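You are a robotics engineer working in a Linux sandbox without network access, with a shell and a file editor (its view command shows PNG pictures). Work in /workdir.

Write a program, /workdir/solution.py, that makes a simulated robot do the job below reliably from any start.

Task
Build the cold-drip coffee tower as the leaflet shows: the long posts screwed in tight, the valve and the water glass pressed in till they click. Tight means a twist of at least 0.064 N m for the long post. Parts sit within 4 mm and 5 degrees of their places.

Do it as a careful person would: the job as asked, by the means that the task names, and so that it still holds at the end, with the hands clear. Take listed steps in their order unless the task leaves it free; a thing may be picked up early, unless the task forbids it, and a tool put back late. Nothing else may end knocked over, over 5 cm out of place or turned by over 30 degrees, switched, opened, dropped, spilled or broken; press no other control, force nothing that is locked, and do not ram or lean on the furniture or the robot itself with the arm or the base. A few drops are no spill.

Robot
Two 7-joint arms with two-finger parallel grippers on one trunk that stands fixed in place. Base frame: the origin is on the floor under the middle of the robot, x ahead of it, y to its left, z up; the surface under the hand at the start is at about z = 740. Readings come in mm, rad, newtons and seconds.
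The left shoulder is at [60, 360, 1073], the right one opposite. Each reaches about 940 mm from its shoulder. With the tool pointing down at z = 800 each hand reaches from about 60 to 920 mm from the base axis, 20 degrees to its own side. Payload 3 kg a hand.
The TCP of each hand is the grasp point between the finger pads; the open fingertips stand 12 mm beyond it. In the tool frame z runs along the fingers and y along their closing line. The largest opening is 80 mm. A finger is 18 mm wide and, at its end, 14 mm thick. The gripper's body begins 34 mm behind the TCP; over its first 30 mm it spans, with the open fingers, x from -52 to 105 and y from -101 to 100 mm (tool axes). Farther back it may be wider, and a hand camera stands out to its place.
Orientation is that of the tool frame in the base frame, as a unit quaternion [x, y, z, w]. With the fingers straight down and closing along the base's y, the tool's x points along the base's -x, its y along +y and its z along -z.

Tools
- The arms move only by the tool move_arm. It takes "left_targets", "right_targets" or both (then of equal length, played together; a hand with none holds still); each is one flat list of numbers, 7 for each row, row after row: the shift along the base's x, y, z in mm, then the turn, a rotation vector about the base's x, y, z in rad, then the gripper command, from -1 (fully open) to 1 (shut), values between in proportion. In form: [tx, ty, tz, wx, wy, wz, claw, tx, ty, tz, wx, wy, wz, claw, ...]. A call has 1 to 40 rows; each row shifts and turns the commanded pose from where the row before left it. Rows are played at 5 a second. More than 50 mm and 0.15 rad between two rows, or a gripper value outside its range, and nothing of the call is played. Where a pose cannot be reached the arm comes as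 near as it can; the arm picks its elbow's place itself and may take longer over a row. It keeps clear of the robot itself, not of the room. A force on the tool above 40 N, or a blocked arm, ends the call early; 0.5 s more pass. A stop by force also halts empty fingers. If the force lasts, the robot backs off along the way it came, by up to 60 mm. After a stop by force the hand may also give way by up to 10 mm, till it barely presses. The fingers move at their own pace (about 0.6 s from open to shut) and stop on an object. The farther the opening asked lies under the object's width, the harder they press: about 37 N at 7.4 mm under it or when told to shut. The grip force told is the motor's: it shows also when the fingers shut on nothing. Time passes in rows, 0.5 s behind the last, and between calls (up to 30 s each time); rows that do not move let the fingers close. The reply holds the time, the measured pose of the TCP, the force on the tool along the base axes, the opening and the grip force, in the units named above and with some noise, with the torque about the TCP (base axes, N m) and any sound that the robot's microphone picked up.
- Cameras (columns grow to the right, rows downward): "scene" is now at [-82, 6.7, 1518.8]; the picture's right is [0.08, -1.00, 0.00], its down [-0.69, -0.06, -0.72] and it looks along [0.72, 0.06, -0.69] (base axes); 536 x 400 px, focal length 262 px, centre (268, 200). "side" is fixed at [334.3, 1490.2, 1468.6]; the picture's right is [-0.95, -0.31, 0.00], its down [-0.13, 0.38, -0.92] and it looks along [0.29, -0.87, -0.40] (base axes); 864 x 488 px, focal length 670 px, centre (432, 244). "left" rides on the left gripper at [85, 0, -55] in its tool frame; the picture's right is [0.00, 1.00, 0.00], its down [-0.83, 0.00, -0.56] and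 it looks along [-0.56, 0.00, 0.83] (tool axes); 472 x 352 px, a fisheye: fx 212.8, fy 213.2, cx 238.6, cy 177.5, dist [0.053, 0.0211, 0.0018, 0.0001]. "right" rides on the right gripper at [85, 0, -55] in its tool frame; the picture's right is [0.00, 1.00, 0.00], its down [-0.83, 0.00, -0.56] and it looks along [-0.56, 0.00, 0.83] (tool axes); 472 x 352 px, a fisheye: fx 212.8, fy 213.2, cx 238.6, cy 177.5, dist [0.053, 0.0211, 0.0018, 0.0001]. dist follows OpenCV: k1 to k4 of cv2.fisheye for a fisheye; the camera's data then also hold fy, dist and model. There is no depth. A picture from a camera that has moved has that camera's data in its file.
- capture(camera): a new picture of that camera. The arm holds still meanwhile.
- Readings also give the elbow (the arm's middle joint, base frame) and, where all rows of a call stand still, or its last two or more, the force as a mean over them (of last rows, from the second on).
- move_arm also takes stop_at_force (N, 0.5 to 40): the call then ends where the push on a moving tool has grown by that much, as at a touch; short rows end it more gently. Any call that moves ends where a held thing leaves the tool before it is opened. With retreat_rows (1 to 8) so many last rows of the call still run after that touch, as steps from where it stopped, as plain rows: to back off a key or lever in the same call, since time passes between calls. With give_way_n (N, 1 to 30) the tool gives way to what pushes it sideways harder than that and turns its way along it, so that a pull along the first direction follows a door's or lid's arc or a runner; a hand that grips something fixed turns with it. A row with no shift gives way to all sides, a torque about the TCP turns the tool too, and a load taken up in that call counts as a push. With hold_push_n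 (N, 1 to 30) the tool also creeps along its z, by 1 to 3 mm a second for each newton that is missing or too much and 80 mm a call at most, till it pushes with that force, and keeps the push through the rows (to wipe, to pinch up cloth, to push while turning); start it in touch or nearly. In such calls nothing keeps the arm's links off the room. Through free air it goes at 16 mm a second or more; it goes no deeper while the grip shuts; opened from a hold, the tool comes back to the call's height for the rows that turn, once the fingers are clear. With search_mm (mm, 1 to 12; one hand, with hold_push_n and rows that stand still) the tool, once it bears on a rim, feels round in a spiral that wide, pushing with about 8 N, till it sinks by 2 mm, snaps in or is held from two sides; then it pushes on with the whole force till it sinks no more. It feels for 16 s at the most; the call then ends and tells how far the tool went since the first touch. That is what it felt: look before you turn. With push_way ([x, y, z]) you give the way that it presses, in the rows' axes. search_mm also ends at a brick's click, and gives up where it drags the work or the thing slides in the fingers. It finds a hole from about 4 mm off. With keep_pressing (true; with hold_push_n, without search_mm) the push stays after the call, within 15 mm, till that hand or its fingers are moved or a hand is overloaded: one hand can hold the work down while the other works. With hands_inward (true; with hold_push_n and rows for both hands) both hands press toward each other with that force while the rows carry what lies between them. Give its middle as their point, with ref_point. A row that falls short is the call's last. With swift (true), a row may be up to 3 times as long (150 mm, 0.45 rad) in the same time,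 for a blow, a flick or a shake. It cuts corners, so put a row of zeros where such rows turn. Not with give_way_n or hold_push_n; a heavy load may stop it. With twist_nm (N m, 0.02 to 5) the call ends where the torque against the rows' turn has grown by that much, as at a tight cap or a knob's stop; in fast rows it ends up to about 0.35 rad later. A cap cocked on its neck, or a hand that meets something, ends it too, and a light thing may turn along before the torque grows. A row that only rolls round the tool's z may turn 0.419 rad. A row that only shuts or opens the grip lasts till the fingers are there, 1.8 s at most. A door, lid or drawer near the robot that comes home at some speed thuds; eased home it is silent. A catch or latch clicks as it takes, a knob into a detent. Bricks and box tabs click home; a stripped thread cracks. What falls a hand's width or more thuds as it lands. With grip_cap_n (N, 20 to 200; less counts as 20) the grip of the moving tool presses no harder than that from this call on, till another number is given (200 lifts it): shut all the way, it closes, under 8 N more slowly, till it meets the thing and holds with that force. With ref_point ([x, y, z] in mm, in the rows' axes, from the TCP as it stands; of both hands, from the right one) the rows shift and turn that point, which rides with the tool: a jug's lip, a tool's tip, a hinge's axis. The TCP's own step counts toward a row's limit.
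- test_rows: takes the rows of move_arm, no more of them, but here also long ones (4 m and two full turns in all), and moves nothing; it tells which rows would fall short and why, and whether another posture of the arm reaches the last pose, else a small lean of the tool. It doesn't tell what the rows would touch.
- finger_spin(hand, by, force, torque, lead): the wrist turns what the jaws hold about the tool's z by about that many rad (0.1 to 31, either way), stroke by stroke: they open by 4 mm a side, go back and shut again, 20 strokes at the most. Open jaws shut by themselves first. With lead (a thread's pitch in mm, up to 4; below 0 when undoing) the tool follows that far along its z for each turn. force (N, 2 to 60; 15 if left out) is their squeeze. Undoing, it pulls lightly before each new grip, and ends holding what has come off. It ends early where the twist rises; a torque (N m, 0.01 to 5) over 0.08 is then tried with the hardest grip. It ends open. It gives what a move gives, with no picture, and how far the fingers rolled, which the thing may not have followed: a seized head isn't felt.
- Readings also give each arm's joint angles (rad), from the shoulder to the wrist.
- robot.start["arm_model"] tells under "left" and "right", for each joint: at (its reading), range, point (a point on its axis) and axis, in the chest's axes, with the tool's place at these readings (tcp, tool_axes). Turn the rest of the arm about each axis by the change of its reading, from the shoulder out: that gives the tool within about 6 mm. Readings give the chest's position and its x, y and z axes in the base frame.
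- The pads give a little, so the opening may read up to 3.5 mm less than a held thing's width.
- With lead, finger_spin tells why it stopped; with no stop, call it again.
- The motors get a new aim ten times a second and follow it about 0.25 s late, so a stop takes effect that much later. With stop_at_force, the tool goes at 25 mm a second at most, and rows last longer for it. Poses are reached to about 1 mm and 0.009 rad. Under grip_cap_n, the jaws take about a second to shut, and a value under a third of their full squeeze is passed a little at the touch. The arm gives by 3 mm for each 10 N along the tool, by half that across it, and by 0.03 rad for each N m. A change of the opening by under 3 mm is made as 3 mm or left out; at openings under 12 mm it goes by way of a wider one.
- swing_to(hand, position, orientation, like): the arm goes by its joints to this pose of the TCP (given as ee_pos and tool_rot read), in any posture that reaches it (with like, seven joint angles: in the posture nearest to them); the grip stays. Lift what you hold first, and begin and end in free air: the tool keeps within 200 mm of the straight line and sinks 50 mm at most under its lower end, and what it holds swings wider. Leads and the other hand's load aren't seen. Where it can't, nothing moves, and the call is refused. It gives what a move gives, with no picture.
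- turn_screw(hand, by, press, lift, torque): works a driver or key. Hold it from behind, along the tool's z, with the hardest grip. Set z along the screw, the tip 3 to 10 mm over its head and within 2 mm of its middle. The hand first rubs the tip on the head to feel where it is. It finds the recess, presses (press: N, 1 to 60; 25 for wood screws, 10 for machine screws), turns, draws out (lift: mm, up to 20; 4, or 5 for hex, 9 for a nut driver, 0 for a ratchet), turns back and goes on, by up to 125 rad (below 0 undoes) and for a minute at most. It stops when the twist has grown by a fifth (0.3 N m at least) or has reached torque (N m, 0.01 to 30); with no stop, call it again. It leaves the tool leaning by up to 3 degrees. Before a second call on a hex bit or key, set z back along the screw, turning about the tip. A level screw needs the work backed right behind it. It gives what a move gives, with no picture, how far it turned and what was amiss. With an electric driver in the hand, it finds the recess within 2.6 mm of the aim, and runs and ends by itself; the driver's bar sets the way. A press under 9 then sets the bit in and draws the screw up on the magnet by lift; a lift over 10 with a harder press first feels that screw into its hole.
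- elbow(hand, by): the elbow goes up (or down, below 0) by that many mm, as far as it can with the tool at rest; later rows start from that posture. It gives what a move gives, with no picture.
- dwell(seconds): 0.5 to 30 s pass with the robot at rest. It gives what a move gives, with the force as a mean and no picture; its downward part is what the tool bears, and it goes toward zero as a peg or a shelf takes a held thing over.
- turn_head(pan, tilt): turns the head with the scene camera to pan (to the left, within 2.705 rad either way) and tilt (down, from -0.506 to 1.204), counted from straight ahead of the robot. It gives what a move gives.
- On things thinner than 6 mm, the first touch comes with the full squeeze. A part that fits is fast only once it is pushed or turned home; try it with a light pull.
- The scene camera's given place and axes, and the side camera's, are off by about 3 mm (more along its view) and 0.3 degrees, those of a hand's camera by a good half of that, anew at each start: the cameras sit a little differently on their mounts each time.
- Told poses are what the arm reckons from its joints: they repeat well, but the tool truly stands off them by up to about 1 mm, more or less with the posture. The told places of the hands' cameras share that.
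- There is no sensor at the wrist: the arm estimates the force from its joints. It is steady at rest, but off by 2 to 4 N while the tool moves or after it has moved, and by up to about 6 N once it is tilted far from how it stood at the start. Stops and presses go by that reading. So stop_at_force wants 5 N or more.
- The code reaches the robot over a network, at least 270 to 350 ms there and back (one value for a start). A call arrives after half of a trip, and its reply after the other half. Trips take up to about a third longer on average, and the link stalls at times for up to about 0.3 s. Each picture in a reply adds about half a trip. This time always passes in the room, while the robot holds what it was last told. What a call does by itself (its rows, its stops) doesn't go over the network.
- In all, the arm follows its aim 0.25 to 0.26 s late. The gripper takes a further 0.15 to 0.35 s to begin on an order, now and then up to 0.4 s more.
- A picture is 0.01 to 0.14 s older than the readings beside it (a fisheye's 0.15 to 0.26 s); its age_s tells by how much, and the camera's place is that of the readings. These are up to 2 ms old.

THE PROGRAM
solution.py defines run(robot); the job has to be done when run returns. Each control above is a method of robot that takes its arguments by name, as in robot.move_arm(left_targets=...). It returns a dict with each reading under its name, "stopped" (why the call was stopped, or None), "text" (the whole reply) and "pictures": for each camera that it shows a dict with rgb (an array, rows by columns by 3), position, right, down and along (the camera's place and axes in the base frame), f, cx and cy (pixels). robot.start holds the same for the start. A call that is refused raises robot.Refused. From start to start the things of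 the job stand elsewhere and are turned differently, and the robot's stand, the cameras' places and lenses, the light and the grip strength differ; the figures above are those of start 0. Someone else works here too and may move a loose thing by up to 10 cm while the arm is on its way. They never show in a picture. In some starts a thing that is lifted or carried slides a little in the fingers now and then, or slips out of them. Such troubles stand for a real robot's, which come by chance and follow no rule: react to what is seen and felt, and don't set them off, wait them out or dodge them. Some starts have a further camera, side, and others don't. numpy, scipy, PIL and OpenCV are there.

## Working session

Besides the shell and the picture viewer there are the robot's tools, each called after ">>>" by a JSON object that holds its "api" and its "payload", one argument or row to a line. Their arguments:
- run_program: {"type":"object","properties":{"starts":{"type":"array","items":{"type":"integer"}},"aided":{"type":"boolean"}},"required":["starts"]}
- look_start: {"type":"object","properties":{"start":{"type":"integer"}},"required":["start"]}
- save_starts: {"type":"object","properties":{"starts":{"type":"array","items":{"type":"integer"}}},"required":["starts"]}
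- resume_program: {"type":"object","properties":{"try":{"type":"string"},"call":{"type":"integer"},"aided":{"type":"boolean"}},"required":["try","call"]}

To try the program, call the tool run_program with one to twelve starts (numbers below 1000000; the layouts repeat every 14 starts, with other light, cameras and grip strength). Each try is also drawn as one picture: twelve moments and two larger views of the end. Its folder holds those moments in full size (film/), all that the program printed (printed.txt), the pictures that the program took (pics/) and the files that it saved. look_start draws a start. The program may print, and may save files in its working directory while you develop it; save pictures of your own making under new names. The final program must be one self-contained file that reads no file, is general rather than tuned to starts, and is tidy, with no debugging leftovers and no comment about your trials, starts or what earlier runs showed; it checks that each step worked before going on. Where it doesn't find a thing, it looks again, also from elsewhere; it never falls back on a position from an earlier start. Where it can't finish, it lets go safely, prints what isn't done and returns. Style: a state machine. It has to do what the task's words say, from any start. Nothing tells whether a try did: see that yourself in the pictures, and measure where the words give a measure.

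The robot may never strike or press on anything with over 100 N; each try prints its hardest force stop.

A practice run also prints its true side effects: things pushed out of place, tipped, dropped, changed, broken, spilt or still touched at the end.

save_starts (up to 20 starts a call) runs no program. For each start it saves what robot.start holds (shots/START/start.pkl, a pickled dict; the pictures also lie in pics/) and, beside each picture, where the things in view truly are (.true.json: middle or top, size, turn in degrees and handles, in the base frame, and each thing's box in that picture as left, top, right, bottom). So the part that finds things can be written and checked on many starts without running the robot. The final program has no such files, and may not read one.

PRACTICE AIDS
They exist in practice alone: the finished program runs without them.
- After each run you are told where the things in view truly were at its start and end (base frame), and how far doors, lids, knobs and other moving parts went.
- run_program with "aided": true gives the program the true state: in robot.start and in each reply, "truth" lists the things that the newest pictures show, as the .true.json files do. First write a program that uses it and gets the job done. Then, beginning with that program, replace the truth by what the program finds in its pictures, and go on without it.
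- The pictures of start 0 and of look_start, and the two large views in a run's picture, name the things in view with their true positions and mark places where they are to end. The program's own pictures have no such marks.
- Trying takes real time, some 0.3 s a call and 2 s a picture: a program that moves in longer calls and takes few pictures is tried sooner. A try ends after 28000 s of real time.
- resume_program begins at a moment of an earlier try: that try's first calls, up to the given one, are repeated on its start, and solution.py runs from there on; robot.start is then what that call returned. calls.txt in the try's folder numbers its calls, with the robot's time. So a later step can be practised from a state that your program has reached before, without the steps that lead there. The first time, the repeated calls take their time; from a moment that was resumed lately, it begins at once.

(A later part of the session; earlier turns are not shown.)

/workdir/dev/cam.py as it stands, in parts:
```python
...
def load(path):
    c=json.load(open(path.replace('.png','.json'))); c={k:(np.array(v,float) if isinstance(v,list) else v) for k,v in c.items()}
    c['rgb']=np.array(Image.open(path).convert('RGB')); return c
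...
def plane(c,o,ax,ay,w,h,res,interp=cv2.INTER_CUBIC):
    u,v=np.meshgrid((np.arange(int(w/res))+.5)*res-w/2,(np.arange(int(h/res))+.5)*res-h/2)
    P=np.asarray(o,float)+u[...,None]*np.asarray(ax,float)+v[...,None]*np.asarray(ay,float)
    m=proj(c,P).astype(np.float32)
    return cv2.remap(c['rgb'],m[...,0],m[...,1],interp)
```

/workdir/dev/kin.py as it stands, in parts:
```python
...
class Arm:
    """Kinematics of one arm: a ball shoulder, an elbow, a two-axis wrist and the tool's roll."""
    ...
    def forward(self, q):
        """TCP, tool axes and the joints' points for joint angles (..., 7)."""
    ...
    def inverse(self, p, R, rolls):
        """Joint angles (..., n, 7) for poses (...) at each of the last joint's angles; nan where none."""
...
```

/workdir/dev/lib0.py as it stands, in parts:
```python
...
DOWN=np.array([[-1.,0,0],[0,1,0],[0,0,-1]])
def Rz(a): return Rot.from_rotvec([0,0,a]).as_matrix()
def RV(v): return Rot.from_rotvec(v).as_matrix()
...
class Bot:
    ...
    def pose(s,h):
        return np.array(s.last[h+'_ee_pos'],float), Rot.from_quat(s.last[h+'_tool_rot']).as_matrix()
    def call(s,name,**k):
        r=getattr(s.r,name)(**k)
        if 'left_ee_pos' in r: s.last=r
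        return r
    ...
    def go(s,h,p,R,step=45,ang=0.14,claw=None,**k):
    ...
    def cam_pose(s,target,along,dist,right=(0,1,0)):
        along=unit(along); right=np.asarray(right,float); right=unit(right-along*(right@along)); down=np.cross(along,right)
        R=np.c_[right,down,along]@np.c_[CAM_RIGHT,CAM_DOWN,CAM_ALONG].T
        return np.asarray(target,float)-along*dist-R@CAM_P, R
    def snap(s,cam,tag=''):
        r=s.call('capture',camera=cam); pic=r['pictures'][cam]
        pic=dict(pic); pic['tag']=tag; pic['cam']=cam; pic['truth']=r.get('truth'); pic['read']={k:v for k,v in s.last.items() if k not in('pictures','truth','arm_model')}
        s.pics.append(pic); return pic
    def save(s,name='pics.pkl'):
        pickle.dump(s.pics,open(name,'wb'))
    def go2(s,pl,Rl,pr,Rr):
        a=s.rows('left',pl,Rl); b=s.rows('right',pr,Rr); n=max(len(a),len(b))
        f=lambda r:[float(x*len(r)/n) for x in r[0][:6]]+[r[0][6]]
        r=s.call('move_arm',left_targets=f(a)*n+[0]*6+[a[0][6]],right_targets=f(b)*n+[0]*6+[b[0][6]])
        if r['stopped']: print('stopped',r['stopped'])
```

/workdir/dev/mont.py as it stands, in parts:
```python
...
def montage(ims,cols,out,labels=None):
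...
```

View /workdir/v/a.png

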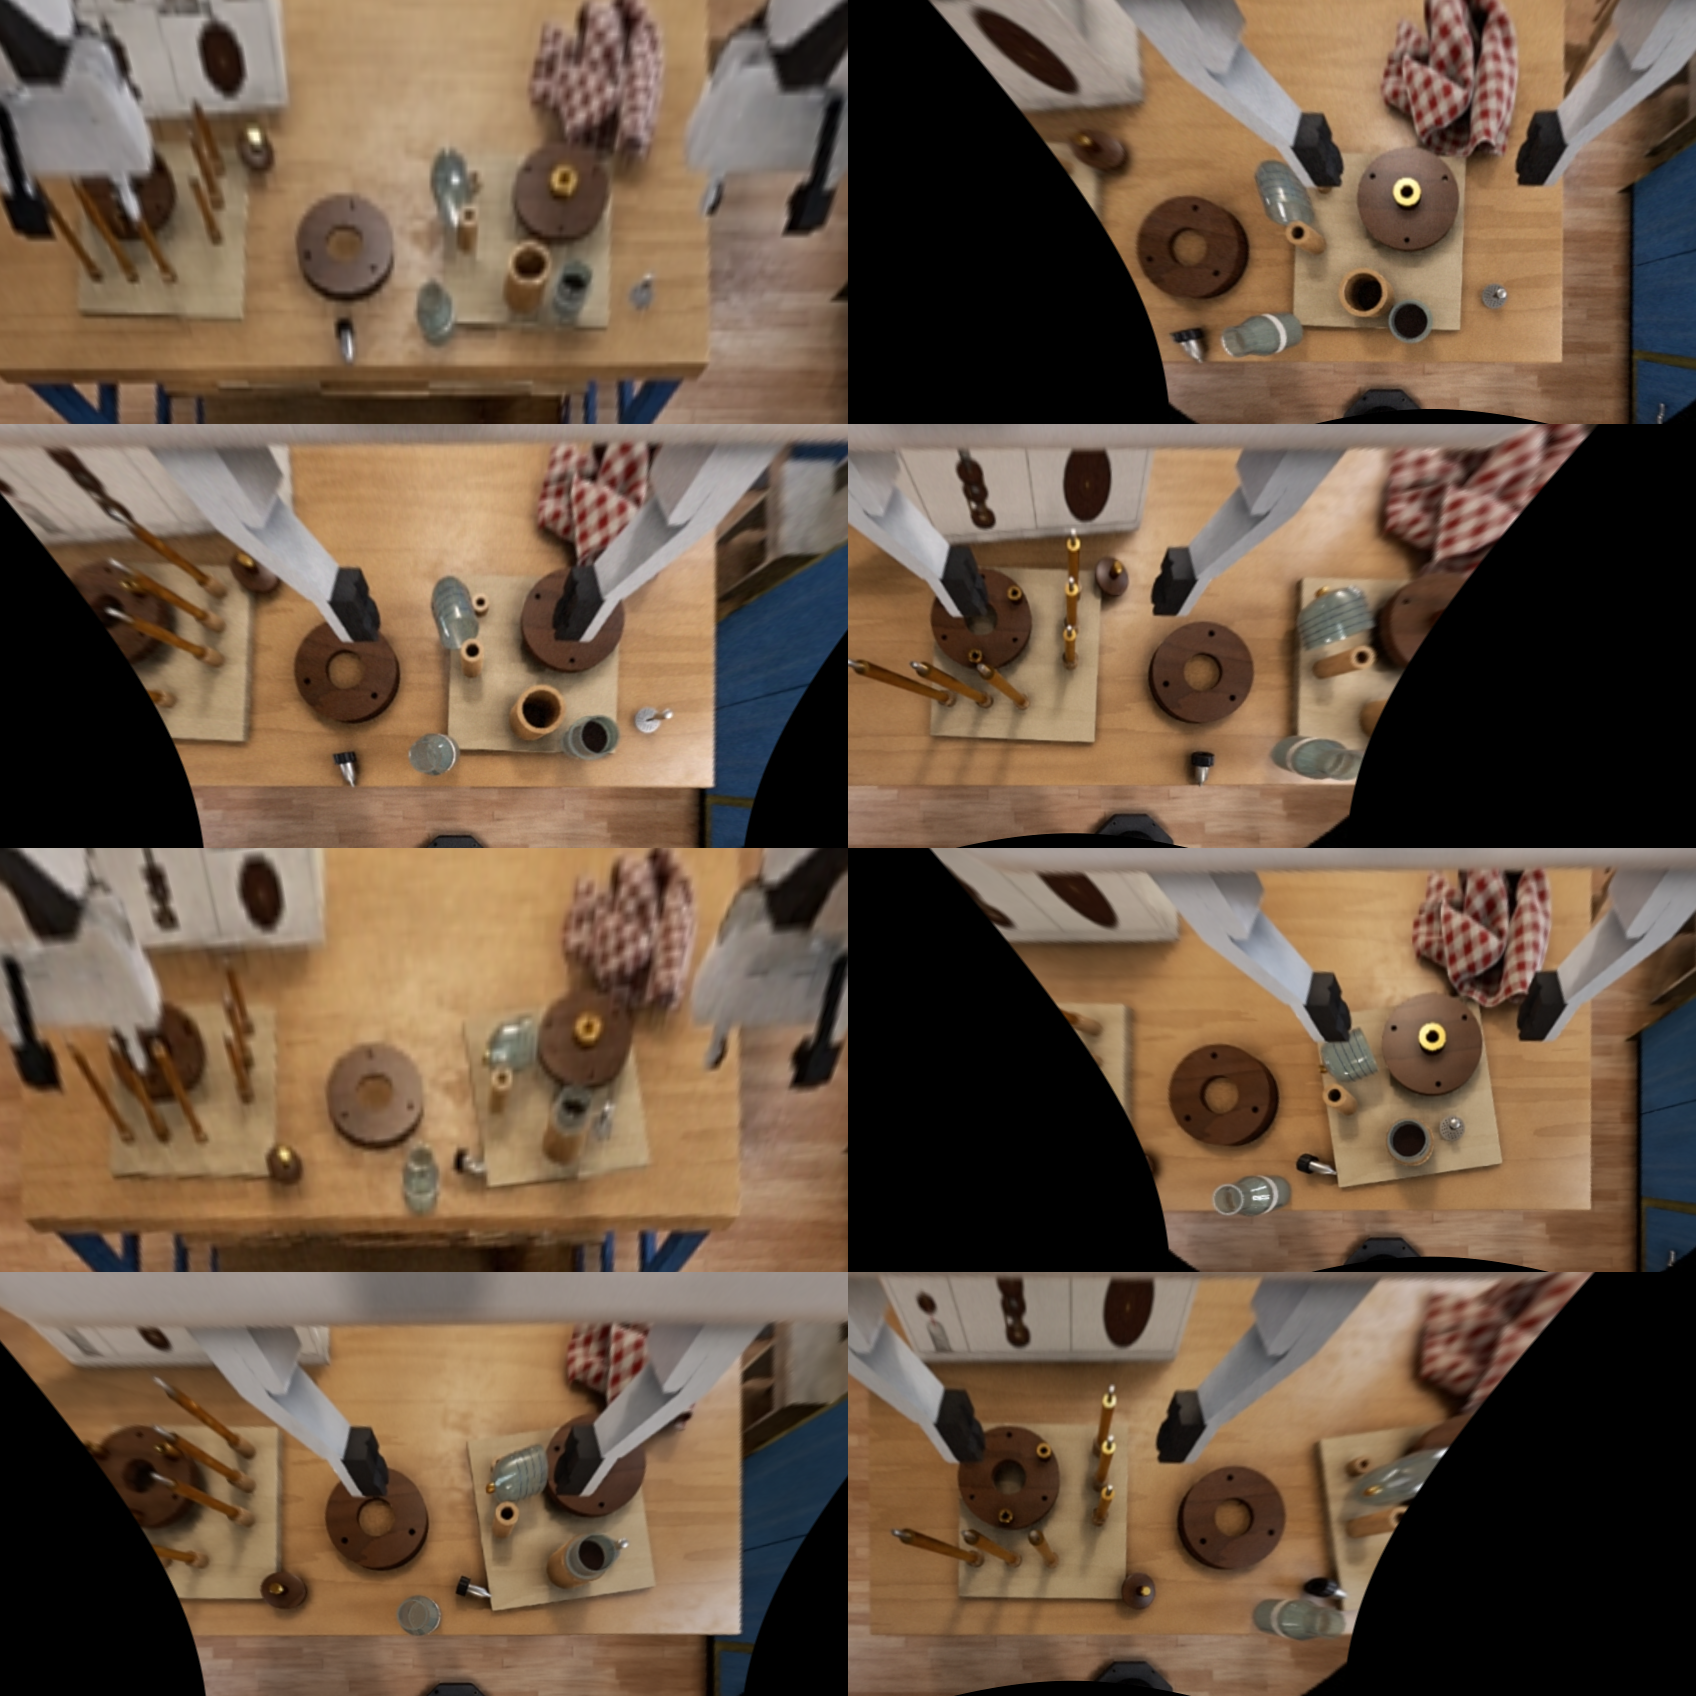

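```bash
cd /workdir; cat > dev/lib1.py <<'EOF'
from numpy.linalg import norm
def setup(robot):
    b=Bot(robot); st=robot.start
    b.arm={h:Arm(st['arm_model'][h],np.array(st['chest position']),st['chest axes']) for h in('left','right')}
    return b
def posture(b,h,p,R):
    a=b.arm[h]; Q=a.inverse(np.array(p,float),R,np.linspace(-3.6,2.05,114)); Q=Q[np.isfinite(Q[:,0])]
    if not len(Q): return None
    pts=a.forward(Q)[2]; m=np.minimum(Q-a.low,a.high-Q)
    cost=(np.maximum(0.5-m,0)**2).sum(-1)*8-pts[:,3,2]/200+0.1*np.abs(Q-b.last[h+'_joint angles']).sum(-1)
    return Q[np.argmin(cost)]
def swing(b,h,p,R):
    q=posture(b,h,p,R); t0=b.last['time']
    if q is None: print('no ik',p); return False
    try: r=b.call('swing_to',hand=h,position=[float(x) for x in p],orientation=[float(x) for x in Rot.from_matrix(R).as_quat()],like=[float(x) for x in q])
    except b.r.Refused as e: print('refused',e); return False
    P,Q=b.pose(h)
    print('swing',round(r['time']-t0,1),r['stopped'],np.round(P-p,1),round(Rot.from_matrix(Q@R.T).magnitude(),3),np.round(q,2),np.round(np.array(r[h+'_joint angles'])-q,2))
    return True
def show(tag,r,h='left'):
    L=[l.replace(h+'_','') for l in r['text'].split('\n') if not l.startswith(('right' if h=='left' else 'left','chest','head','truth','stopped')) and 'elbow' not in l and 'joint' not in l]
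    print('##',tag,'|',r['stopped'],'|',' ; '.join(L))
def rows(b,h,n,d,w=(0,0,0),**k):
    return b.call('move_arm',**{h+'_targets':[float(x) for x in (list(d)+list(w)+[b.claw[h]])*n]},**k)
def tr(b,name,cam='side'):
    for t in b.snap(cam)['truth']:
        if t['name'] in name: print('   ',t['name'],t['centre'],t['yaw'],t['tilt'])
EOF
cat > dev/e5.py <<'EOF'
def run(robot):
    b=setup(robot)
    swing(b,'right',[600,-120,1080],DOWN)
    p,R=b.cam_pose([570,-120,1170],[0,-1,0],330,right=[1,0,0]); swing(b,'left',p,R); b.snap('left','hand')
    p,R=b.cam_pose([570,-120,1170],[0,-1,0],330,right=[-1,0,0]); swing(b,'left',p,R); b.snap('left','hand')
    for a in (-1.57,1.57):
        swing(b,'right',[600,-120,1080],Rz(a)@DOWN); b.snap('left','hand')
    b.claw['right']=1; rows(b,'right',1,(0,0,0)); b.snap('left','hand')
    swing(b,'left',[450,450,1050],DOWN)
    for roll,pitch in [(0,0),(0,10),(0,20),(0,30),(0,45),(0,60),(3.14,30),(3.14,45),(3.14,55),(3.14,65),(3.14,75),(3.14,85)]:
        R=RV([0,-math.radians(pitch),0])@Rz(-roll)@DOWN
        x=760 if pitch<50 else 830
        if not swing(b,'right',[x,-480,900],R): continue
        z0=770+(80*math.sin(math.radians(pitch)) if roll==0 else max(0,pitch-45)*1.3)
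        b.go('right',[x,-480,z0],R)
        r=rows(b,'right',30,(0,0,-4),stop_at_force=6)
        print('TOUCH',roll,pitch,r['right_ee_pos'],r['right_contact_force'],r['right_moment'],bool(r['stopped']),r['right_joint angles'])
        b.go('right',[x,-480,900],R)
    b.save()
EOF
cat dev/lib0.py dev/kin.py dev/lib1.py dev/e5.py > solution.py
```

```text
(no output)
```

>>> {"api": "run_program", "payload": {
  "starts": [6],
  "aided": true
}}

```text
start 6: the program ran to its end; ended at 127 s after 60 calls; force stops 0; side effects: none; picture: runs/007_start6/film.png
truly, at the start (base frame, mm): tower base middle [739.0, 76.0, 749.0], turned -83.0 degrees; cup shelf middle [794.0, 425.0, 773.0], turned -91.0 degrees; top shelf middle [810.0, -261.0, 774.0], turned -82.0 degrees; short post middle [740.0, 287.0, 795.0], turned -91.0 degrees; short post middle [795.0, 286.0, 795.0], turned -91.0 degrees; short post middle [850.0, 286.0, 795.0], turned -91.0 degrees; coffee flask middle [582.0, 2.0, 776.0], turned -103.0 degrees; grounds cup middle [659.0, -230.0, 785.0], turned -82.0 degrees; drip screen middle [686.0, -294.0, 767.0], turned -159.0 degrees; walnut lid middle [624.0, 223.0, 760.0], turned -40.0 degrees; long post middle [675.0, 483.0, 819.0], turned -91.0 degrees; long post middle [674.0, 423.0, 819.0], turned -91.0 degrees; long post middle [673.0, 363.0, 819.0], turned -91.0 degrees; drip valve middle [623.0, -81.0, 754.0], turned 173.0 degrees; water glass middle [780.0, -134.0, 779.0], turned 25.0 degrees; post board middle [753.0, 377.0, 754.0], turned -91.0 degrees
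truly, at the end (base frame, mm): tower base middle [739.0, 76.0, 749.0], turned -83.0 degrees; cup shelf middle [794.0, 425.0, 773.0], turned -91.0 degrees; top shelf middle [810.0, -261.0, 774.0], turned -82.0 degrees; short post middle [740.0, 287.0, 795.0], turned -91.0 degrees; short post middle [795.0, 286.0, 795.0], turned -91.0 degrees; short post middle [850.0, 286.0, 795.0], turned -91.0 degrees; coffee flask middle [582.0, 2.0, 776.0], turned -103.0 degrees; grounds cup middle [659.0, -230.0, 785.0], turned -82.0 degrees; drip screen middle [686.0, -294.0, 767.0], turned -159.0 degrees; walnut lid middle [624.0, 223.0, 760.0], turned -40.0 degrees; long post middle [675.0, 483.0, 819.0], turned -91.0 degrees; long post middle [674.0, 423.0, 819.0], turned -91.0 degrees; long post middle [673.0, 363.0, 819.0], turned -91.0 degrees; drip valve middle [623.0, -81.0, 754.0], turned 173.0 degrees; water glass middle [780.0, -134.0, 779.0], turned 25.0 degrees; gingham towel middle [1004.0, -344.0, 763.0], its own corners [[1118.0, -259.0, 741.0], [1047.0, -356.0, 741.0], [900.0, -411.0, 741.0], [1022.0, -232.0, 752.0]], 25% lying open
39 -0.2 ] [-0.   -0.    0.    0.   -0.01  0.    0.  ]
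TOUCH 0 20 [760.0, -480.7, 755.1] [0.3, 1.0, 0.4] [-0.07, 0.08, -0.1] True [-0.271, 0.878, 0.101, 1.745, -0.019, 0.183, -0.202]
swing 1.3 None [ 0.  -0.1  0.2] 0.002 [-0.36  0.57  0.2   1.95  0.03  0.12 -0.25] [ 0.01 -0.   -0.    0.    0.01 -0.   -0.01]
TOUCH 0 30 [759.4, -480.3, 755.7] [0.0, 2.8, -0.1] [-0.1, -0.03, -0.08] True [-0.332, 0.899, 0.168, 1.824, 0.021, -0.084, -0.281]
swing 1.7 None [ 0.1 -0.1 -0.3] 0.002 [-0.51  0.64  0.35  2.04 -0.06 -0.27 -0.25] [-0.01  0.    0.02  0.    0.08 -0.   -0.08]
TOUCH 0 45 [759.8, -479.7, 773.2] [-0.8, 3.4, -0.3] [-0.05, -0.04, -0.15] True [-0.45, 0.955, 0.278, 1.892, -0.091, -0.433, -0.279]
swing 4.4 None [0.3 0.  0.1] 0.003 [ 0.1   0.78 -0.25  1.51  2.45  0.26 -2.35] [ 0.06  0.01 -0.07  0.01 -0.01  0.02  0.06]
TOUCH 0 60 [829.8, -479.6, 800.0] [-2.3, 4.6, -0.8] [-0.34, -0.21, -0.17] True [0.162, 0.998, -0.363, 1.438, 2.628, 0.382, -2.414]
swing 4.7 None [ 0.   0.4 -0.3] 0.003 [-0.51  0.59  0.32  1.94 -0.29  0.13 -3.15] [-0.02  0.01  0.02 -0.   -0.06  0.    0.04]
TOUCH 3.14 30 [759.9, -480.4, 755.8] [-1.0, 2.8, -0.4] [-0.15, -0.11, -0.1] True [-0.394, 0.913, 0.166, 1.799, -0.442, -0.066, -3.019]
swing 1.6 None [ 0.4  0.2 -0.3] 0.004 [-0.45  0.64  0.21  2.02 -0.39 -0.27 -3.05] [ 0.02  0.   -0.04 -0.01 -0.09 -0.    0.1 ]
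TOUCH 3.14 45 [759.6, -481.1, 755.5] [-2.4, 3.6, -1.0] [-0.3, -0.32, -0.16] True [-0.3, 0.986, 0.045, 1.836, -0.368, -0.469, -3.039]
swing 3.6 None [-0.6 -0.6 -0.5] 0.004 [-0.7   0.96  0.56  1.38 -2.36 -0.01 -1.35] [-0.    0.    0.   -0.   -0.03 -0.    0.03]
TOUCH 3.14 55 [830.5, -480.0, 756.8] [-2.7, 3.9, -0.1] [-0.23, -0.25, -0.13] True [-0.756, 1.342, 0.726, 1.199, -2.7, 0.101, -1.307]
swing 7.7 None [0.3 0.  0.3] 0.002 [ 0.18  0.79 -0.38  1.56  2.61  0.39  0.7 ] [-0.02 -0.01  0.03 -0.    0.   -0.01 -0.02]
TOUCH 3.14 65 [829.8, -480.1, 768.4] [-1.0, 4.5, -0.3] [-0.24, -0.2, -0.34] True [0.154, 1.059, -0.372, 1.445, 2.801, 0.518, 0.578]
swing 1.5 None [-0.1 -0.1  0. ] 0.005 [-0.    0.74 -0.19  1.64  2.83  0.58  0.35] [-0.01 -0.    0.01  0.    0.01 -0.   -0.02]
TOUCH 3.14 75 [830.6, -480.2, 778.7] [-1.1, 4.8, -0.8] [-0.18, -0.24, -0.25] True [-0.197, 0.99, 0.023, 1.517, 2.852, 0.682, 0.161]
swing 2.0 None [ 0.1  0.3 -0.7] 0.002 [-0.8   0.93  0.71  1.67  2.77  0.68 -0.3 ] [ 0.03 -0.02 -0.04  0.    0.01  0.01  0.03]
TOUCH 3.14 85 [829.6, -480.5, 787.9] [-2.2, 5.2, 0.5] [-0.11, 0.03, -0.39] True [-0.693, 1.133, 0.578, 1.555, 2.693, 0.798, -0.264]
```

```bash
cd /workdir; D=$(ls -d runs/*/ | tail -1); cat ${D}printed.txt; python3 - $D <<'EOF'
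import sys; sys.path.insert(0,'dev')
from cam import *; from mont import *
P=pickle.load(open(sys.argv[1]+'pics.pkl','rb'))
ims=[]
for p in P[1:]:
    o=np.array(p['read']['right_ee_pos'])
    im=plane(p,o+[0,0,110],[-1,0,0],[0,0,-1],340,300,0.4)
    for k in range(-160,161,20): cv2.line(im,(int((170+k)/.4),0),(int((170+k)/.4),750),(0,255,0) if k==0 else (0,120,0),1)
    for k in range(-20,261,20): cv2.line(im,(0,int((260-k)/.4)),(850,int((260-k)/.4)),(0,255,0) if k%100==0 else (0,120,0),1)
    ims.append(im); print(p['position']-o)
montage(ims,2,'v/a.png')
EOF
```

```text
swing 2.9 None [-0.1 -1.5 -0.1] 0.003 [ 0.11  0.13  0.33  1.89 -0.05  1.13  0.45] [-0.07  0.    0.07  0.   -0.01  0.    0.  ]
swing 3.3 None [0.1 0.3 0.1] 0.001 [-0.39 -0.14  0.54  2.04  1.11  1.28 -1.8 ] [-0.01 -0.    0.01 -0.    0.    0.   -0.  ]
refused it found no way there; nothing moved
swing 4.8 None [-0.1 -0.5  0.2] 0.003 [-1.51 -0.48  1.74  1.87  0.5   1.23  1.65] [ 0.01 -0.02 -0.02  0.    0.02  0.01 -0.02]
swing 6.2 None [-0.2  0.   0. ] 0.003 [-1.65 -0.29  1.97  1.88  0.29  1.16 -1.35] [ 0.02 -0.02 -0.03 -0.    0.02  0.01 -0.02]
swing 3.4 None [ 0.1 -0.1  0.2] 0.003 [-0.54 -0.45  0.3   2.56  0.15  1.01 -0.35] [ 0.02  0.   -0.02  0.   -0.01 -0.    0.  ]
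swing 3.9 None [ 0.2 -0.2 -0.5] 0.002 [-0.3   0.69  0.16  1.52 -0.13  0.95 -0.1 ] [ 0.01 -0.   -0.01  0.    0.01 -0.   -0.  ]
TOUCH 0 0 [759.5, -479.6, 752.8] [0.3, 1.4, 0.7] [-0.05, 0.0, 0.0] True [-0.265, 0.951, 0.117, 1.464, -0.141, 0.738, -0.094]
swing 1.3 None [ 0.  -0.2  0.4] 0.002 [-0.27  0.61  0.11  1.7  -0.05  0.66 -0.15] [ 0.01 -0.   -0.01 -0.    0.01  0.   -0.  ]
TOUCH 0 10 [759.7, -479.9, 754.2] [-0.6, 1.3, 0.3] [-0.01, -0.16, 0.12] True [-0.246, 0.894, 0.079, 1.63, -0.056, 0.449, -0.154]
swing 1.3 None [-0.3  0.2 -0.4] 0.001 [-0.29  0.57  0.12  1.84  0.    0.39 -0.2 ] [-0.   -0.    0.    0.   -0.01  0.    0.  ]
TOUCH 0 20 [760.0, -480.7, 755.1] [0.3, 1.0, 0.4] [-0.07, 0.08, -0.1] True [-0.271, 0.878, 0.101, 1.745, -0.019, 0.183, -0.202]
swing 1.3 None [ 0.  -0.1  0.2] 0.002 [-0.36  0.57  0.2   1.95  0.03  0.12 -0.25] [ 0.01 -0.   -0.    0.    0.01 -0.   -0.01]
TOUCH 0 30 [759.4, -480.3, 755.7] [0.0, 2.8, -0.1] [-0.1, -0.03, -0.08] True [-0.332, 0.899, 0.168, 1.824, 0.021, -0.084, -0.281]
swing 1.7 None [ 0.1 -0.1 -0.3] 0.002 [-0.51  0.64  0.35  2.04 -0.06 -0.27 -0.25] [-0.01  0.    0.02  0.    0.08 -0.   -0.08]
TOUCH 0 45 [759.8, -479.7, 773.2] [-0.8, 3.4, -0.3] [-0.05, -0.04, -0.15] True [-0.45, 0.955, 0.278, 1.892, -0.091, -0.433, -0.279]
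swing 4.4 None [0.3 0.  0.1] 0.003 [ 0.1   0.78 -0.25  1.51  2.45  0.26 -2.35] [ 0.06  0.01 -0.07  0.01 -0.01  0.02  0.06]
TOUCH 0 60 [829.8, -479.6, 800.0] [-2.3, 4.6, -0.8] [-0.34, -0.21, -0.17] True [0.162, 0.998, -0.363, 1.438, 2.628, 0.382, -2.414]
swing 4.7 None [ 0.   0.4 -0.3] 0.003 [-0.51  0.59  0.32  1.94 -0.29  0.13 -3.15] [-0.02  0.01  0.02 -0.   -0.06  0.    0.04]
TOUCH 3.14 30 [759.9, -480.4, 755.8] [-1.0, 2.8, -0.4] [-0.15, -0.11, -0.1] True [-0.394, 0.913, 0.166, 1.799, -0.442, -0.066, -3.019]
swing 1.6 None [ 0.4  0.2 -0.3] 0.004 [-0.45  0.64  0.21  2.02 -0.39 -0.27 -3.05] [ 0.02  0.   -0.04 -0.01 -0.09 -0.    0.1 ]
TOUCH 3.14 45 [759.6, -481.1, 755.5] [-2.4, 3.6, -1.0] [-0.3, -0.32, -0.16] True [-0.3, 0.986, 0.045, 1.836, -0.368, -0.469, -3.039]
swing 3.6 None [-0.6 -0.6 -0.5] 0.004 [-0.7   0.96  0.56  1.38 -2.36 -0.01 -1.35] [-0.    0.    0.   -0.   -0.03 -0.    0.03]
TOUCH 3.14 55 [830.5, -480.0, 756.8] [-2.7, 3.9, -0.1] [-0.23, -0.25, -0.13] True [-0.756, 1.342, 0.726, 1.199, -2.7, 0.101, -1.307]
swing 7.7 None [0.3 0.  0.3] 0.002 [ 0.18  0.79 -0.38  1.56  2.61  0.39  0.7 ] [-0.02 -0.01  0.03 -0.    0.   -0.01 -0.02]
TOUCH 3.14 65 [829.8, -480.1, 768.4] [-1.0, 4.5, -0.3] [-0.24, -0.2, -0.34] True [0.154, 1.059, -0.372, 1.445, 2.801, 0.518, 0.578]
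swing 1.5 None [-0.1 -0.1  0. ] 0.005 [-0.    0.74 -0.19  1.64  2.83  0.58  0.35] [-0.01 -0.    0.01  0.    0.01 -0.   -0.02]
TOUCH 3.14 75 [830.6, -480.2, 778.7] [-1.1, 4.8, -0.8] [-0.18, -0.24, -0.25] True [-0.197, 0.99, 0.023, 1.517, 2.852, 0.682, 0.161]
swing 2.0 None [ 0.1  0.3 -0.7] 0.002 [-0.8   0.93  0.71  1.67  2.77  0.68 -0.3 ] [ 0.03 -0.02 -0.04  0.    0.01  0.01  0.03]
TOUCH 3.14 85 [829.6, -480.5, 787.9] [-2.2, 5.2, 0.5] [-0.11, 0.03, -0.39] True [-0.693, 1.133, 0.578, 1.555, 2.693, 0.798, -0.264]
[-29.8 331.7  91.4]
[-29.8 330.7  91.2]
[-29.7 330.1  91.4]
[-29.7 330.2  91.4]
```

View /workdir/v/a.png

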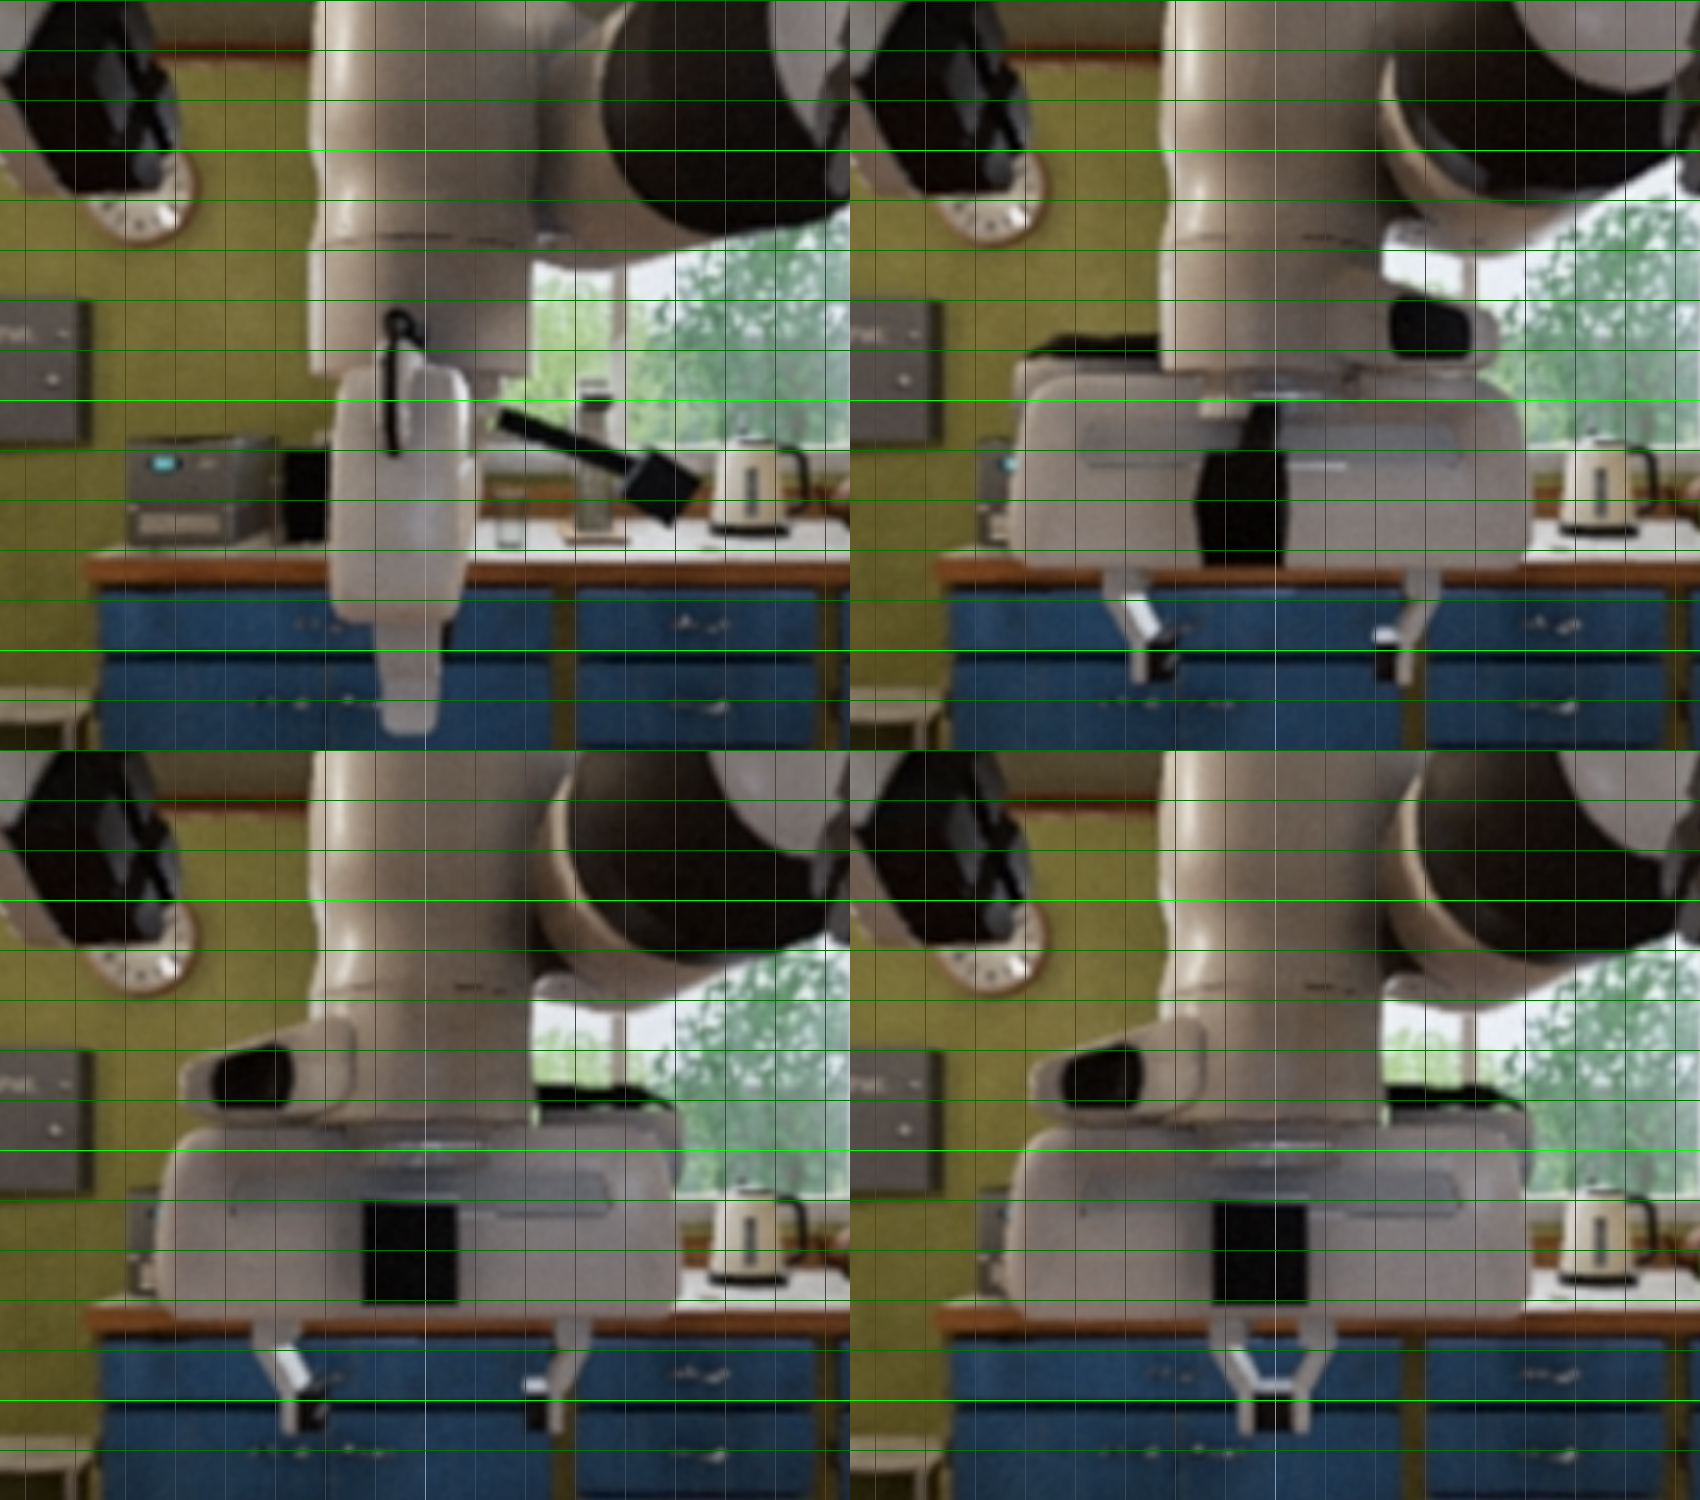

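```bash
cd /workdir
cat > dev/e6.py <<'EOF'
def run(robot):
    b=setup(robot)
    T={t['name']:np.array(t['centre']) for t in robot.start['truth']}
    def view(h,name,el,az,dist,roll=0):
        t=T[name]; e=math.radians(el); a=math.radians(az)
        d=np.array([math.cos(e)*math.cos(a),math.cos(e)*math.sin(a),-math.sin(e)])
        e2=math.radians(max(min(el,70),16))
        al=np.array([math.cos(e2)*math.cos(a),math.cos(e2)*math.sin(a),-math.sin(e2)])
        p,R=b.cam_pose(t-d*dist+al*dist,al,dist,right=[-math.sin(a),math.cos(a),0])
        q,Q=b.pose(h)
        b.go(h,[q[0],q[1],max(q[2],930)],Q)
        if not swing(b,h,[p[0],p[1],max(p[2],930)],R): return
        b.go(h,p,R); b.call('dwell',seconds=0.5); b.snap(h,name)
    bx=T['tower base'][0]
    b.go2([450,400,1020],DOWN,[500,-360,1020],DOWN)
    if bx==734: todo=[('right','grounds cup'),('right','drip screen'),('right','coffee flask')]
    elif bx==690: todo=[('right','water glass'),('right','grounds cup'),('left','walnut lid')]
    elif bx==746: todo=[('right','drip valve'),('right','grounds cup'),('left','walnut lid')]
    else: todo=[('right','coffee flask'),('right','drip valve'),('right','water glass')]
    for h,n in todo:
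        small=n in('drip screen','drip valve','walnut lid')
        s=1 if h=='right' else -1
        far=n=='water glass' and bx!=690
        if h=='left': 
            q,Q=b.pose('right'); b.go('right',[q[0],q[1],950],Q); swing(b,'right',[450,-400,1000],DOWN)
        for el,az,dist in ([(60,0,170),(85,0,170),(70,50*s,170),(70,-50*s,170)] if far else [(8,20*s,135 if small else 165),(30,0,135 if small else 165),(85,0,120 if small else 160),(60,70*s,135 if small else 165),(60,-70*s,135 if small else 165)]):
            view(h,n,el,az,dist)
    b.save()
EOF
python3 - <<'EOF'
s=open('dev/lib1.py').read()
s=s.replace("cost=(np.maximum(0.5-m,0)**2).sum(-1)*8-pts[:,3,2]/200+0.1*np.abs(Q-b.last[h+'_joint angles']).sum(-1)","cost=(np.maximum(0.5-m,0)**2).sum(-1)*8+(Q[:,2]-0.3)**2+0.2*Q[:,0]**2+0.1*np.abs(Q-b.last[h+'_joint angles']).sum(-1)")
s=s.replace("    print('swing',round","    if r['stopped'] or norm(P-p)>2: print('swing',round")
open('dev/lib1.py','w').write(s)
EOF
cat dev/lib0.py dev/kin.py dev/lib1.py dev/e6.py > solution.py
```

```text
(no output)
```

>>> {"api": "run_program", "payload": {
  "starts": [1,10,9,6],
  "aided": true
}}

```text
start 1: the program ran to its end; ended at 121 s after 76 calls; force stops 0; side effects: none; picture: runs/008_start1/film.png
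truly, at the start (base frame, mm): tower base middle [734.0, 75.0, 749.0], turned -100.0 degrees; cup shelf middle [768.0, 442.0, 773.0], turned -85.0 degrees; top shelf middle [766.0, -318.0, 774.0], turned -90.0 degrees; short post middle [729.0, 299.0, 795.0], turned -85.0 degrees; short post middle [784.0, 304.0, 795.0], turned -85.0 degrees; short post middle [838.0, 309.0, 795.0], turned -85.0 degrees; coffee flask middle [654.0, -169.0, 786.0], turned 83.0 degrees; grounds cup middle [618.0, -439.0, 773.0], turned 69.0 degrees; drip screen middle [592.0, -339.0, 767.0], turned 87.0 degrees; walnut lid middle [648.0, 226.0, 760.0], turned 112.0 degrees; long post middle [643.0, 487.0, 819.0], turned -85.0 degrees; long post middle [649.0, 428.0, 819.0], turned -85.0 degrees; long post middle [654.0, 368.0, 819.0], turned -85.0 degrees; drip valve middle [774.0, -62.0, 752.0], turned -172.0 degrees; water glass middle [923.0, -144.0, 769.0], turned -33.0 degrees; post board middle [733.0, 390.0, 754.0], turned -85.0 degrees
truly, at the end (base frame, mm): tower base middle [734.0, 75.0, 749.0], turned -100.0 degrees; cup shelf middle [768.0, 442.0, 773.0], turned -85.0 degrees; top shelf middle [766.0, -318.0, 774.0], turned -90.0 degrees; short post middle [729.0, 299.0, 795.0], turned -85.0 degrees; short post middle [784.0, 304.0, 795.0], turned -85.0 degrees; short post middle [838.0, 309.0, 795.0], turned -85.0 degrees; coffee flask middle [654.0, -169.0, 786.0], turned 83.0 degrees; grounds cup middle [663.0, -488.0, 773.0], turned 13.0 degrees; drip screen middle [592.0, -339.0, 767.0], turned 87.0 degrees; walnut lid middle [648.0, 226.0, 760.0], turned 112.0 degrees; long post middle [643.0, 487.0, 819.0], turned -85.0 degrees; long post middle [649.0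, 428.0, 819.0], turned -85.0 degrees; long post middle [654.0, 368.0, 819.0], turned -85.0 degrees; drip valve middle [774.0, -62.0, 752.0], turned -172.0 degrees; water glass middle [923.0, -144.0, 769.0], turned -33.0 degrees; glassware board middle [711.0, -271.0, 769.0], turned -90.0 degrees
off right [ 595. -191.  821.] [ 1.1 -0.7  3.4] 0.005

start 10: the program ran to its end; ended at 129 s after 78 calls; force stops 0; side effects: none; picture: runs/008_start10/film.png
truly, at the start (base frame, mm): tower base middle [690.0, 67.0, 749.0], turned -97.0 degrees; cup shelf middle [759.0, 438.0, 773.0], turned -88.0 degrees; top shelf middle [822.0, -308.0, 774.0], turned -93.0 degrees; short post middle [712.0, 298.0, 795.0], turned -88.0 degrees; short post middle [767.0, 300.0, 795.0], turned -88.0 degrees; short post middle [822.0, 302.0, 795.0], turned -88.0 degrees; coffee flask middle [903.0, -154.0, 786.0], turned -131.0 degrees; grounds cup middle [571.0, -225.0, 766.0], turned 92.0 degrees; drip screen middle [603.0, -379.0, 762.0], turned -140.0 degrees; walnut lid middle [592.0, 202.0, 754.0], turned -92.0 degrees; long post middle [637.0, 491.0, 819.0], turned -88.0 degrees; long post middle [639.0, 431.0, 819.0], turned -88.0 degrees; long post middle [641.0, 371.0, 819.0], turned -88.0 degrees; drip valve middle [812.0, -174.0, 762.0], turned 30.0 degrees; water glass middle [639.0, -84.0, 769.0], turned 170.0 degrees; glassware board middle [769.0, -258.0, 769.0], turned -93.0 degrees
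truly, at the end (base frame, mm): tower base middle [690.0, 67.0, 749.0], turned -97.0 degrees; cup shelf middle [759.0, 438.0, 773.0], turned -88.0 degrees; top shelf middle [822.0, -308.0, 774.0], turned -93.0 degrees; short post middle [712.0, 298.0, 795.0], turned -88.0 degrees; short post middle [767.0, 300.0, 795.0], turned -88.0 degrees; short post middle [822.0, 302.0, 795.0], turned -88.0 degrees; coffee flask middle [903.0, -154.0, 786.0], turned -131.0 degrees; grounds cup middle [571.0, -225.0, 766.0], turned 92.0 degrees; drip screen middle [603.0, -379.0, 762.0], turned -140.0 degrees; walnut lid middle [592.0, 202.0, 754.0], turned -92.0 degrees; long post middle [637.0, 491.0, 819.0], turned -88.0 degrees; long post middle [639.0, 431.0, 819.0], turned -88.0 degrees; long post middle [641.0, 371.0, 819.0], turned -88.0 degrees; drip valve middle [812.0, -174.0, 762.0], turned 30.0 degrees; water glass middle [639.0, -84.0, 769.0], turned 170.0 degrees; post board middle [721.0, 388.0, 754.0], turned -88.0 degrees
off left [561. 213. 785.] [ 0.6 -0.1 71.6] 0.006

start 9: the program ran to its end; ended at 136 s after 78 calls; force stops 0; side effects: none; picture: runs/008_start9/film.png
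truly, at the start (base frame, mm): tower base middle [746.0, 101.0, 749.0], turned -72.0 degrees; cup shelf middle [797.0, 415.0, 773.0], turned -92.0 degrees; top shelf middle [832.0, -278.0, 774.0], turned -82.0 degrees; short post middle [741.0, 278.0, 795.0], turned -92.0 degrees; short post middle [796.0, 277.0, 795.0], turned -92.0 degrees; short post middle [851.0, 275.0, 795.0], turned -92.0 degrees; coffee flask middle [660.0, -149.0, 786.0], turned -91.0 degrees; grounds cup middle [577.0, -289.0, 766.0], turned 82.0 degrees; drip screen middle [637.0, -376.0, 763.0], turned -22.0 degrees; walnut lid middle [591.0, 211.0, 754.0], turned 118.0 degrees; long post middle [679.0, 476.0, 819.0], turned -92.0 degrees; long post middle [677.0, 416.0, 819.0], turned -92.0 degrees; long post middle [675.0, 356.0, 819.0], turned -92.0 degrees; drip valve middle [561.0, -35.0, 752.0], turned -166.0 degrees; water glass middle [873.0, -113.0, 779.0], turned 11.0 degrees; glassware board middle [771.0, -239.0, 769.0], turned -82.0 degrees
truly, at the end (base frame, mm): tower base middle [746.0, 101.0, 749.0], turned -72.0 degrees; cup shelf middle [797.0, 415.0, 773.0], turned -92.0 degrees; top shelf middle [832.0, -278.0, 774.0], turned -82.0 degrees; short post middle [741.0, 278.0, 795.0], turned -92.0 degrees; short post middle [796.0, 277.0, 795.0], turned -92.0 degrees; short post middle [851.0, 275.0, 795.0], turned -92.0 degrees; coffee flask middle [660.0, -149.0, 786.0], turned -91.0 degrees; grounds cup middle [577.0, -289.0, 766.0], turned 82.0 degrees; drip screen middle [637.0, -376.0, 763.0], turned -22.0 degrees; walnut lid middle [591.0, 211.0, 754.0], turned 118.0 degrees; long post middle [679.0, 476.0, 819.0], turned -92.0 degrees; long post middle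 [677.0, 416.0, 819.0], turned -92.0 degrees; long post middle [675.0, 356.0, 819.0], turned -92.0 degrees; drip valve middle [561.0, -35.0, 752.0], turned -166.0 degrees; water glass middle [873.0, -113.0, 779.0], turned 11.0 degrees; post board middle [756.0, 368.0, 754.0], turned -92.0 degrees
off right [530. -46. 783.] [0.9 0.1 7.9] 0.003

start 6: the program ran to its end; ended at 93 s after 63 calls; force stops 0; side effects: none; picture: runs/008_start6/film.png
truly, at the start (base frame, mm): tower base middle [739.0, 76.0, 749.0], turned -83.0 degrees; cup shelf middle [794.0, 425.0, 773.0], turned -91.0 degrees; top shelf middle [810.0, -261.0, 774.0], turned -82.0 degrees; short post middle [740.0, 287.0, 795.0], turned -91.0 degrees; short post middle [795.0, 286.0, 795.0], turned -91.0 degrees; short post middle [850.0, 286.0, 795.0], turned -91.0 degrees; coffee flask middle [582.0, 2.0, 776.0], turned -103.0 degrees; grounds cup middle [659.0, -230.0, 785.0], turned -82.0 degrees; drip screen middle [686.0, -294.0, 767.0], turned -159.0 degrees; walnut lid middle [624.0, 223.0, 760.0], turned -40.0 degrees; long post middle [675.0, 483.0, 819.0], turned -91.0 degrees; long post middle [674.0, 423.0, 819.0], turned -91.0 degrees; long post middle [673.0, 363.0, 819.0], turned -91.0 degrees; drip valve middle [623.0, -81.0, 754.0], turned 173.0 degrees; water glass middle [780.0, -134.0, 779.0], turned 25.0 degrees; post board middle [753.0, 377.0, 754.0], turned -91.0 degrees
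truly, at the end (base frame, mm): tower base middle [739.0, 76.0, 749.0], turned -83.0 degrees; cup shelf middle [794.0, 425.0, 773.0], turned -91.0 degrees; top shelf middle [810.0, -261.0, 774.0], turned -82.0 degrees; short post middle [740.0, 287.0, 795.0], turned -91.0 degrees; short post middle [795.0, 286.0, 795.0], turned -91.0 degrees; short post middle [850.0, 286.0, 795.0], turned -91.0 degrees; coffee flask middle [615.0, 45.0, 776.0], turned -106.0 degrees; grounds cup middle [659.0, -230.0, 785.0], turned -82.0 degrees; drip screen middle [686.0, -294.0, 767.0], turned -159.0 degrees; walnut lid middle [624.0, 223.0, 760.0], turned -40.0 degrees; long post middle [675.0, 483.0, 819.0], turned -91.0 degrees; long post middle [674.0, 423.0, 819.0], turned -91.0 degrees; long post middle [673.0, 363.0, 819.0], turned -91.0 degrees; drip valve middle [623.0, -81.0, 754.0], turned 173.0 degrees; water glass middle [780.0, -134.0, 779.0], turned 25.0 degrees; glassware board middle [748.0, -222.0, 769.0], turned -82.0 degrees
no ik [np.float64(834.0572087600269), np.float64(-134.0), 930]
no ik [np.float64(786.8972786020894), np.float64(-125.78014344683675), 930]
```

```bash
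cd /workdir; python3 - <<'EOF'
import sys; sys.path.insert(0,'dev')
from cam import *; from mont import *
ims=[];lab=[]
for s in (1,10,9,6):
    P=pickle.load(open(f'runs/008_start{s}/pics.pkl','rb'))
    for i,p in enumerate(P):
        T={t['name']:t for t in p['truth']}
        if p['tag'] not in T: print('missing',s,i); continue
        t=np.array(T[p['tag']]['centre'],float); d=t-p['position']; d/=np.linalg.norm(d)
        print(s,i,t,end='; ') if s in(1,6) else 0
        ax=-p['right']+d*(p['right']@d); ax/=np.linalg.norm(ax); ay=np.cross(d,ax)
        S=70 if p['tag'] in('drip screen','drip valve','walnut lid') else 110
        ims.append(plane(p,t,ax,ay,S,S,S/340)); lab.append(f"{s}/{i} {p['tag']}")
montage(ims[:25],5,'v/a.png',lab[:25]); montage(ims[30:35]+ims[40:],5,'v/b.png',lab[30:35]+lab[40:])
EOF
```

```text
1 0 [ 663. -488.  773.]; 1 1 [ 663. -488.  773.]; 1 2 [ 663. -488.  773.]; 1 3 [ 663. -488.  773.]; 1 4 [ 663. -488.  773.]; 1 5 [ 592. -339.  767.]; 1 6 [ 592. -339.  767.]; 1 7 [ 592. -339.  767.]; 1 8 [ 592. -339.  767.]; 1 9 [ 592. -339.  767.]; 1 10 [ 654. -169.  786.]; 1 11 [ 654. -169.  786.]; 1 12 [ 654. -169.  786.]; 1 13 [ 654. -169.  786.]; 1 14 [ 654. -169.  786.]; 6 0 [615.  45. 776.]; 6 1 [615.  45. 776.]; 6 2 [615.  45. 776.]; 6 3 [615.  45. 776.]; 6 4 [615.  45. 776.]; 6 5 [623. -81. 754.]; 6 6 [623. -81. 754.]; 6 7 [623. -81. 754.]; 6 8 [623. -81. 754.]; 6 9 [623. -81. 754.]; 6 10 [ 780. -134.  779.]; 6 11 [ 780. -134.  779.]; 
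```

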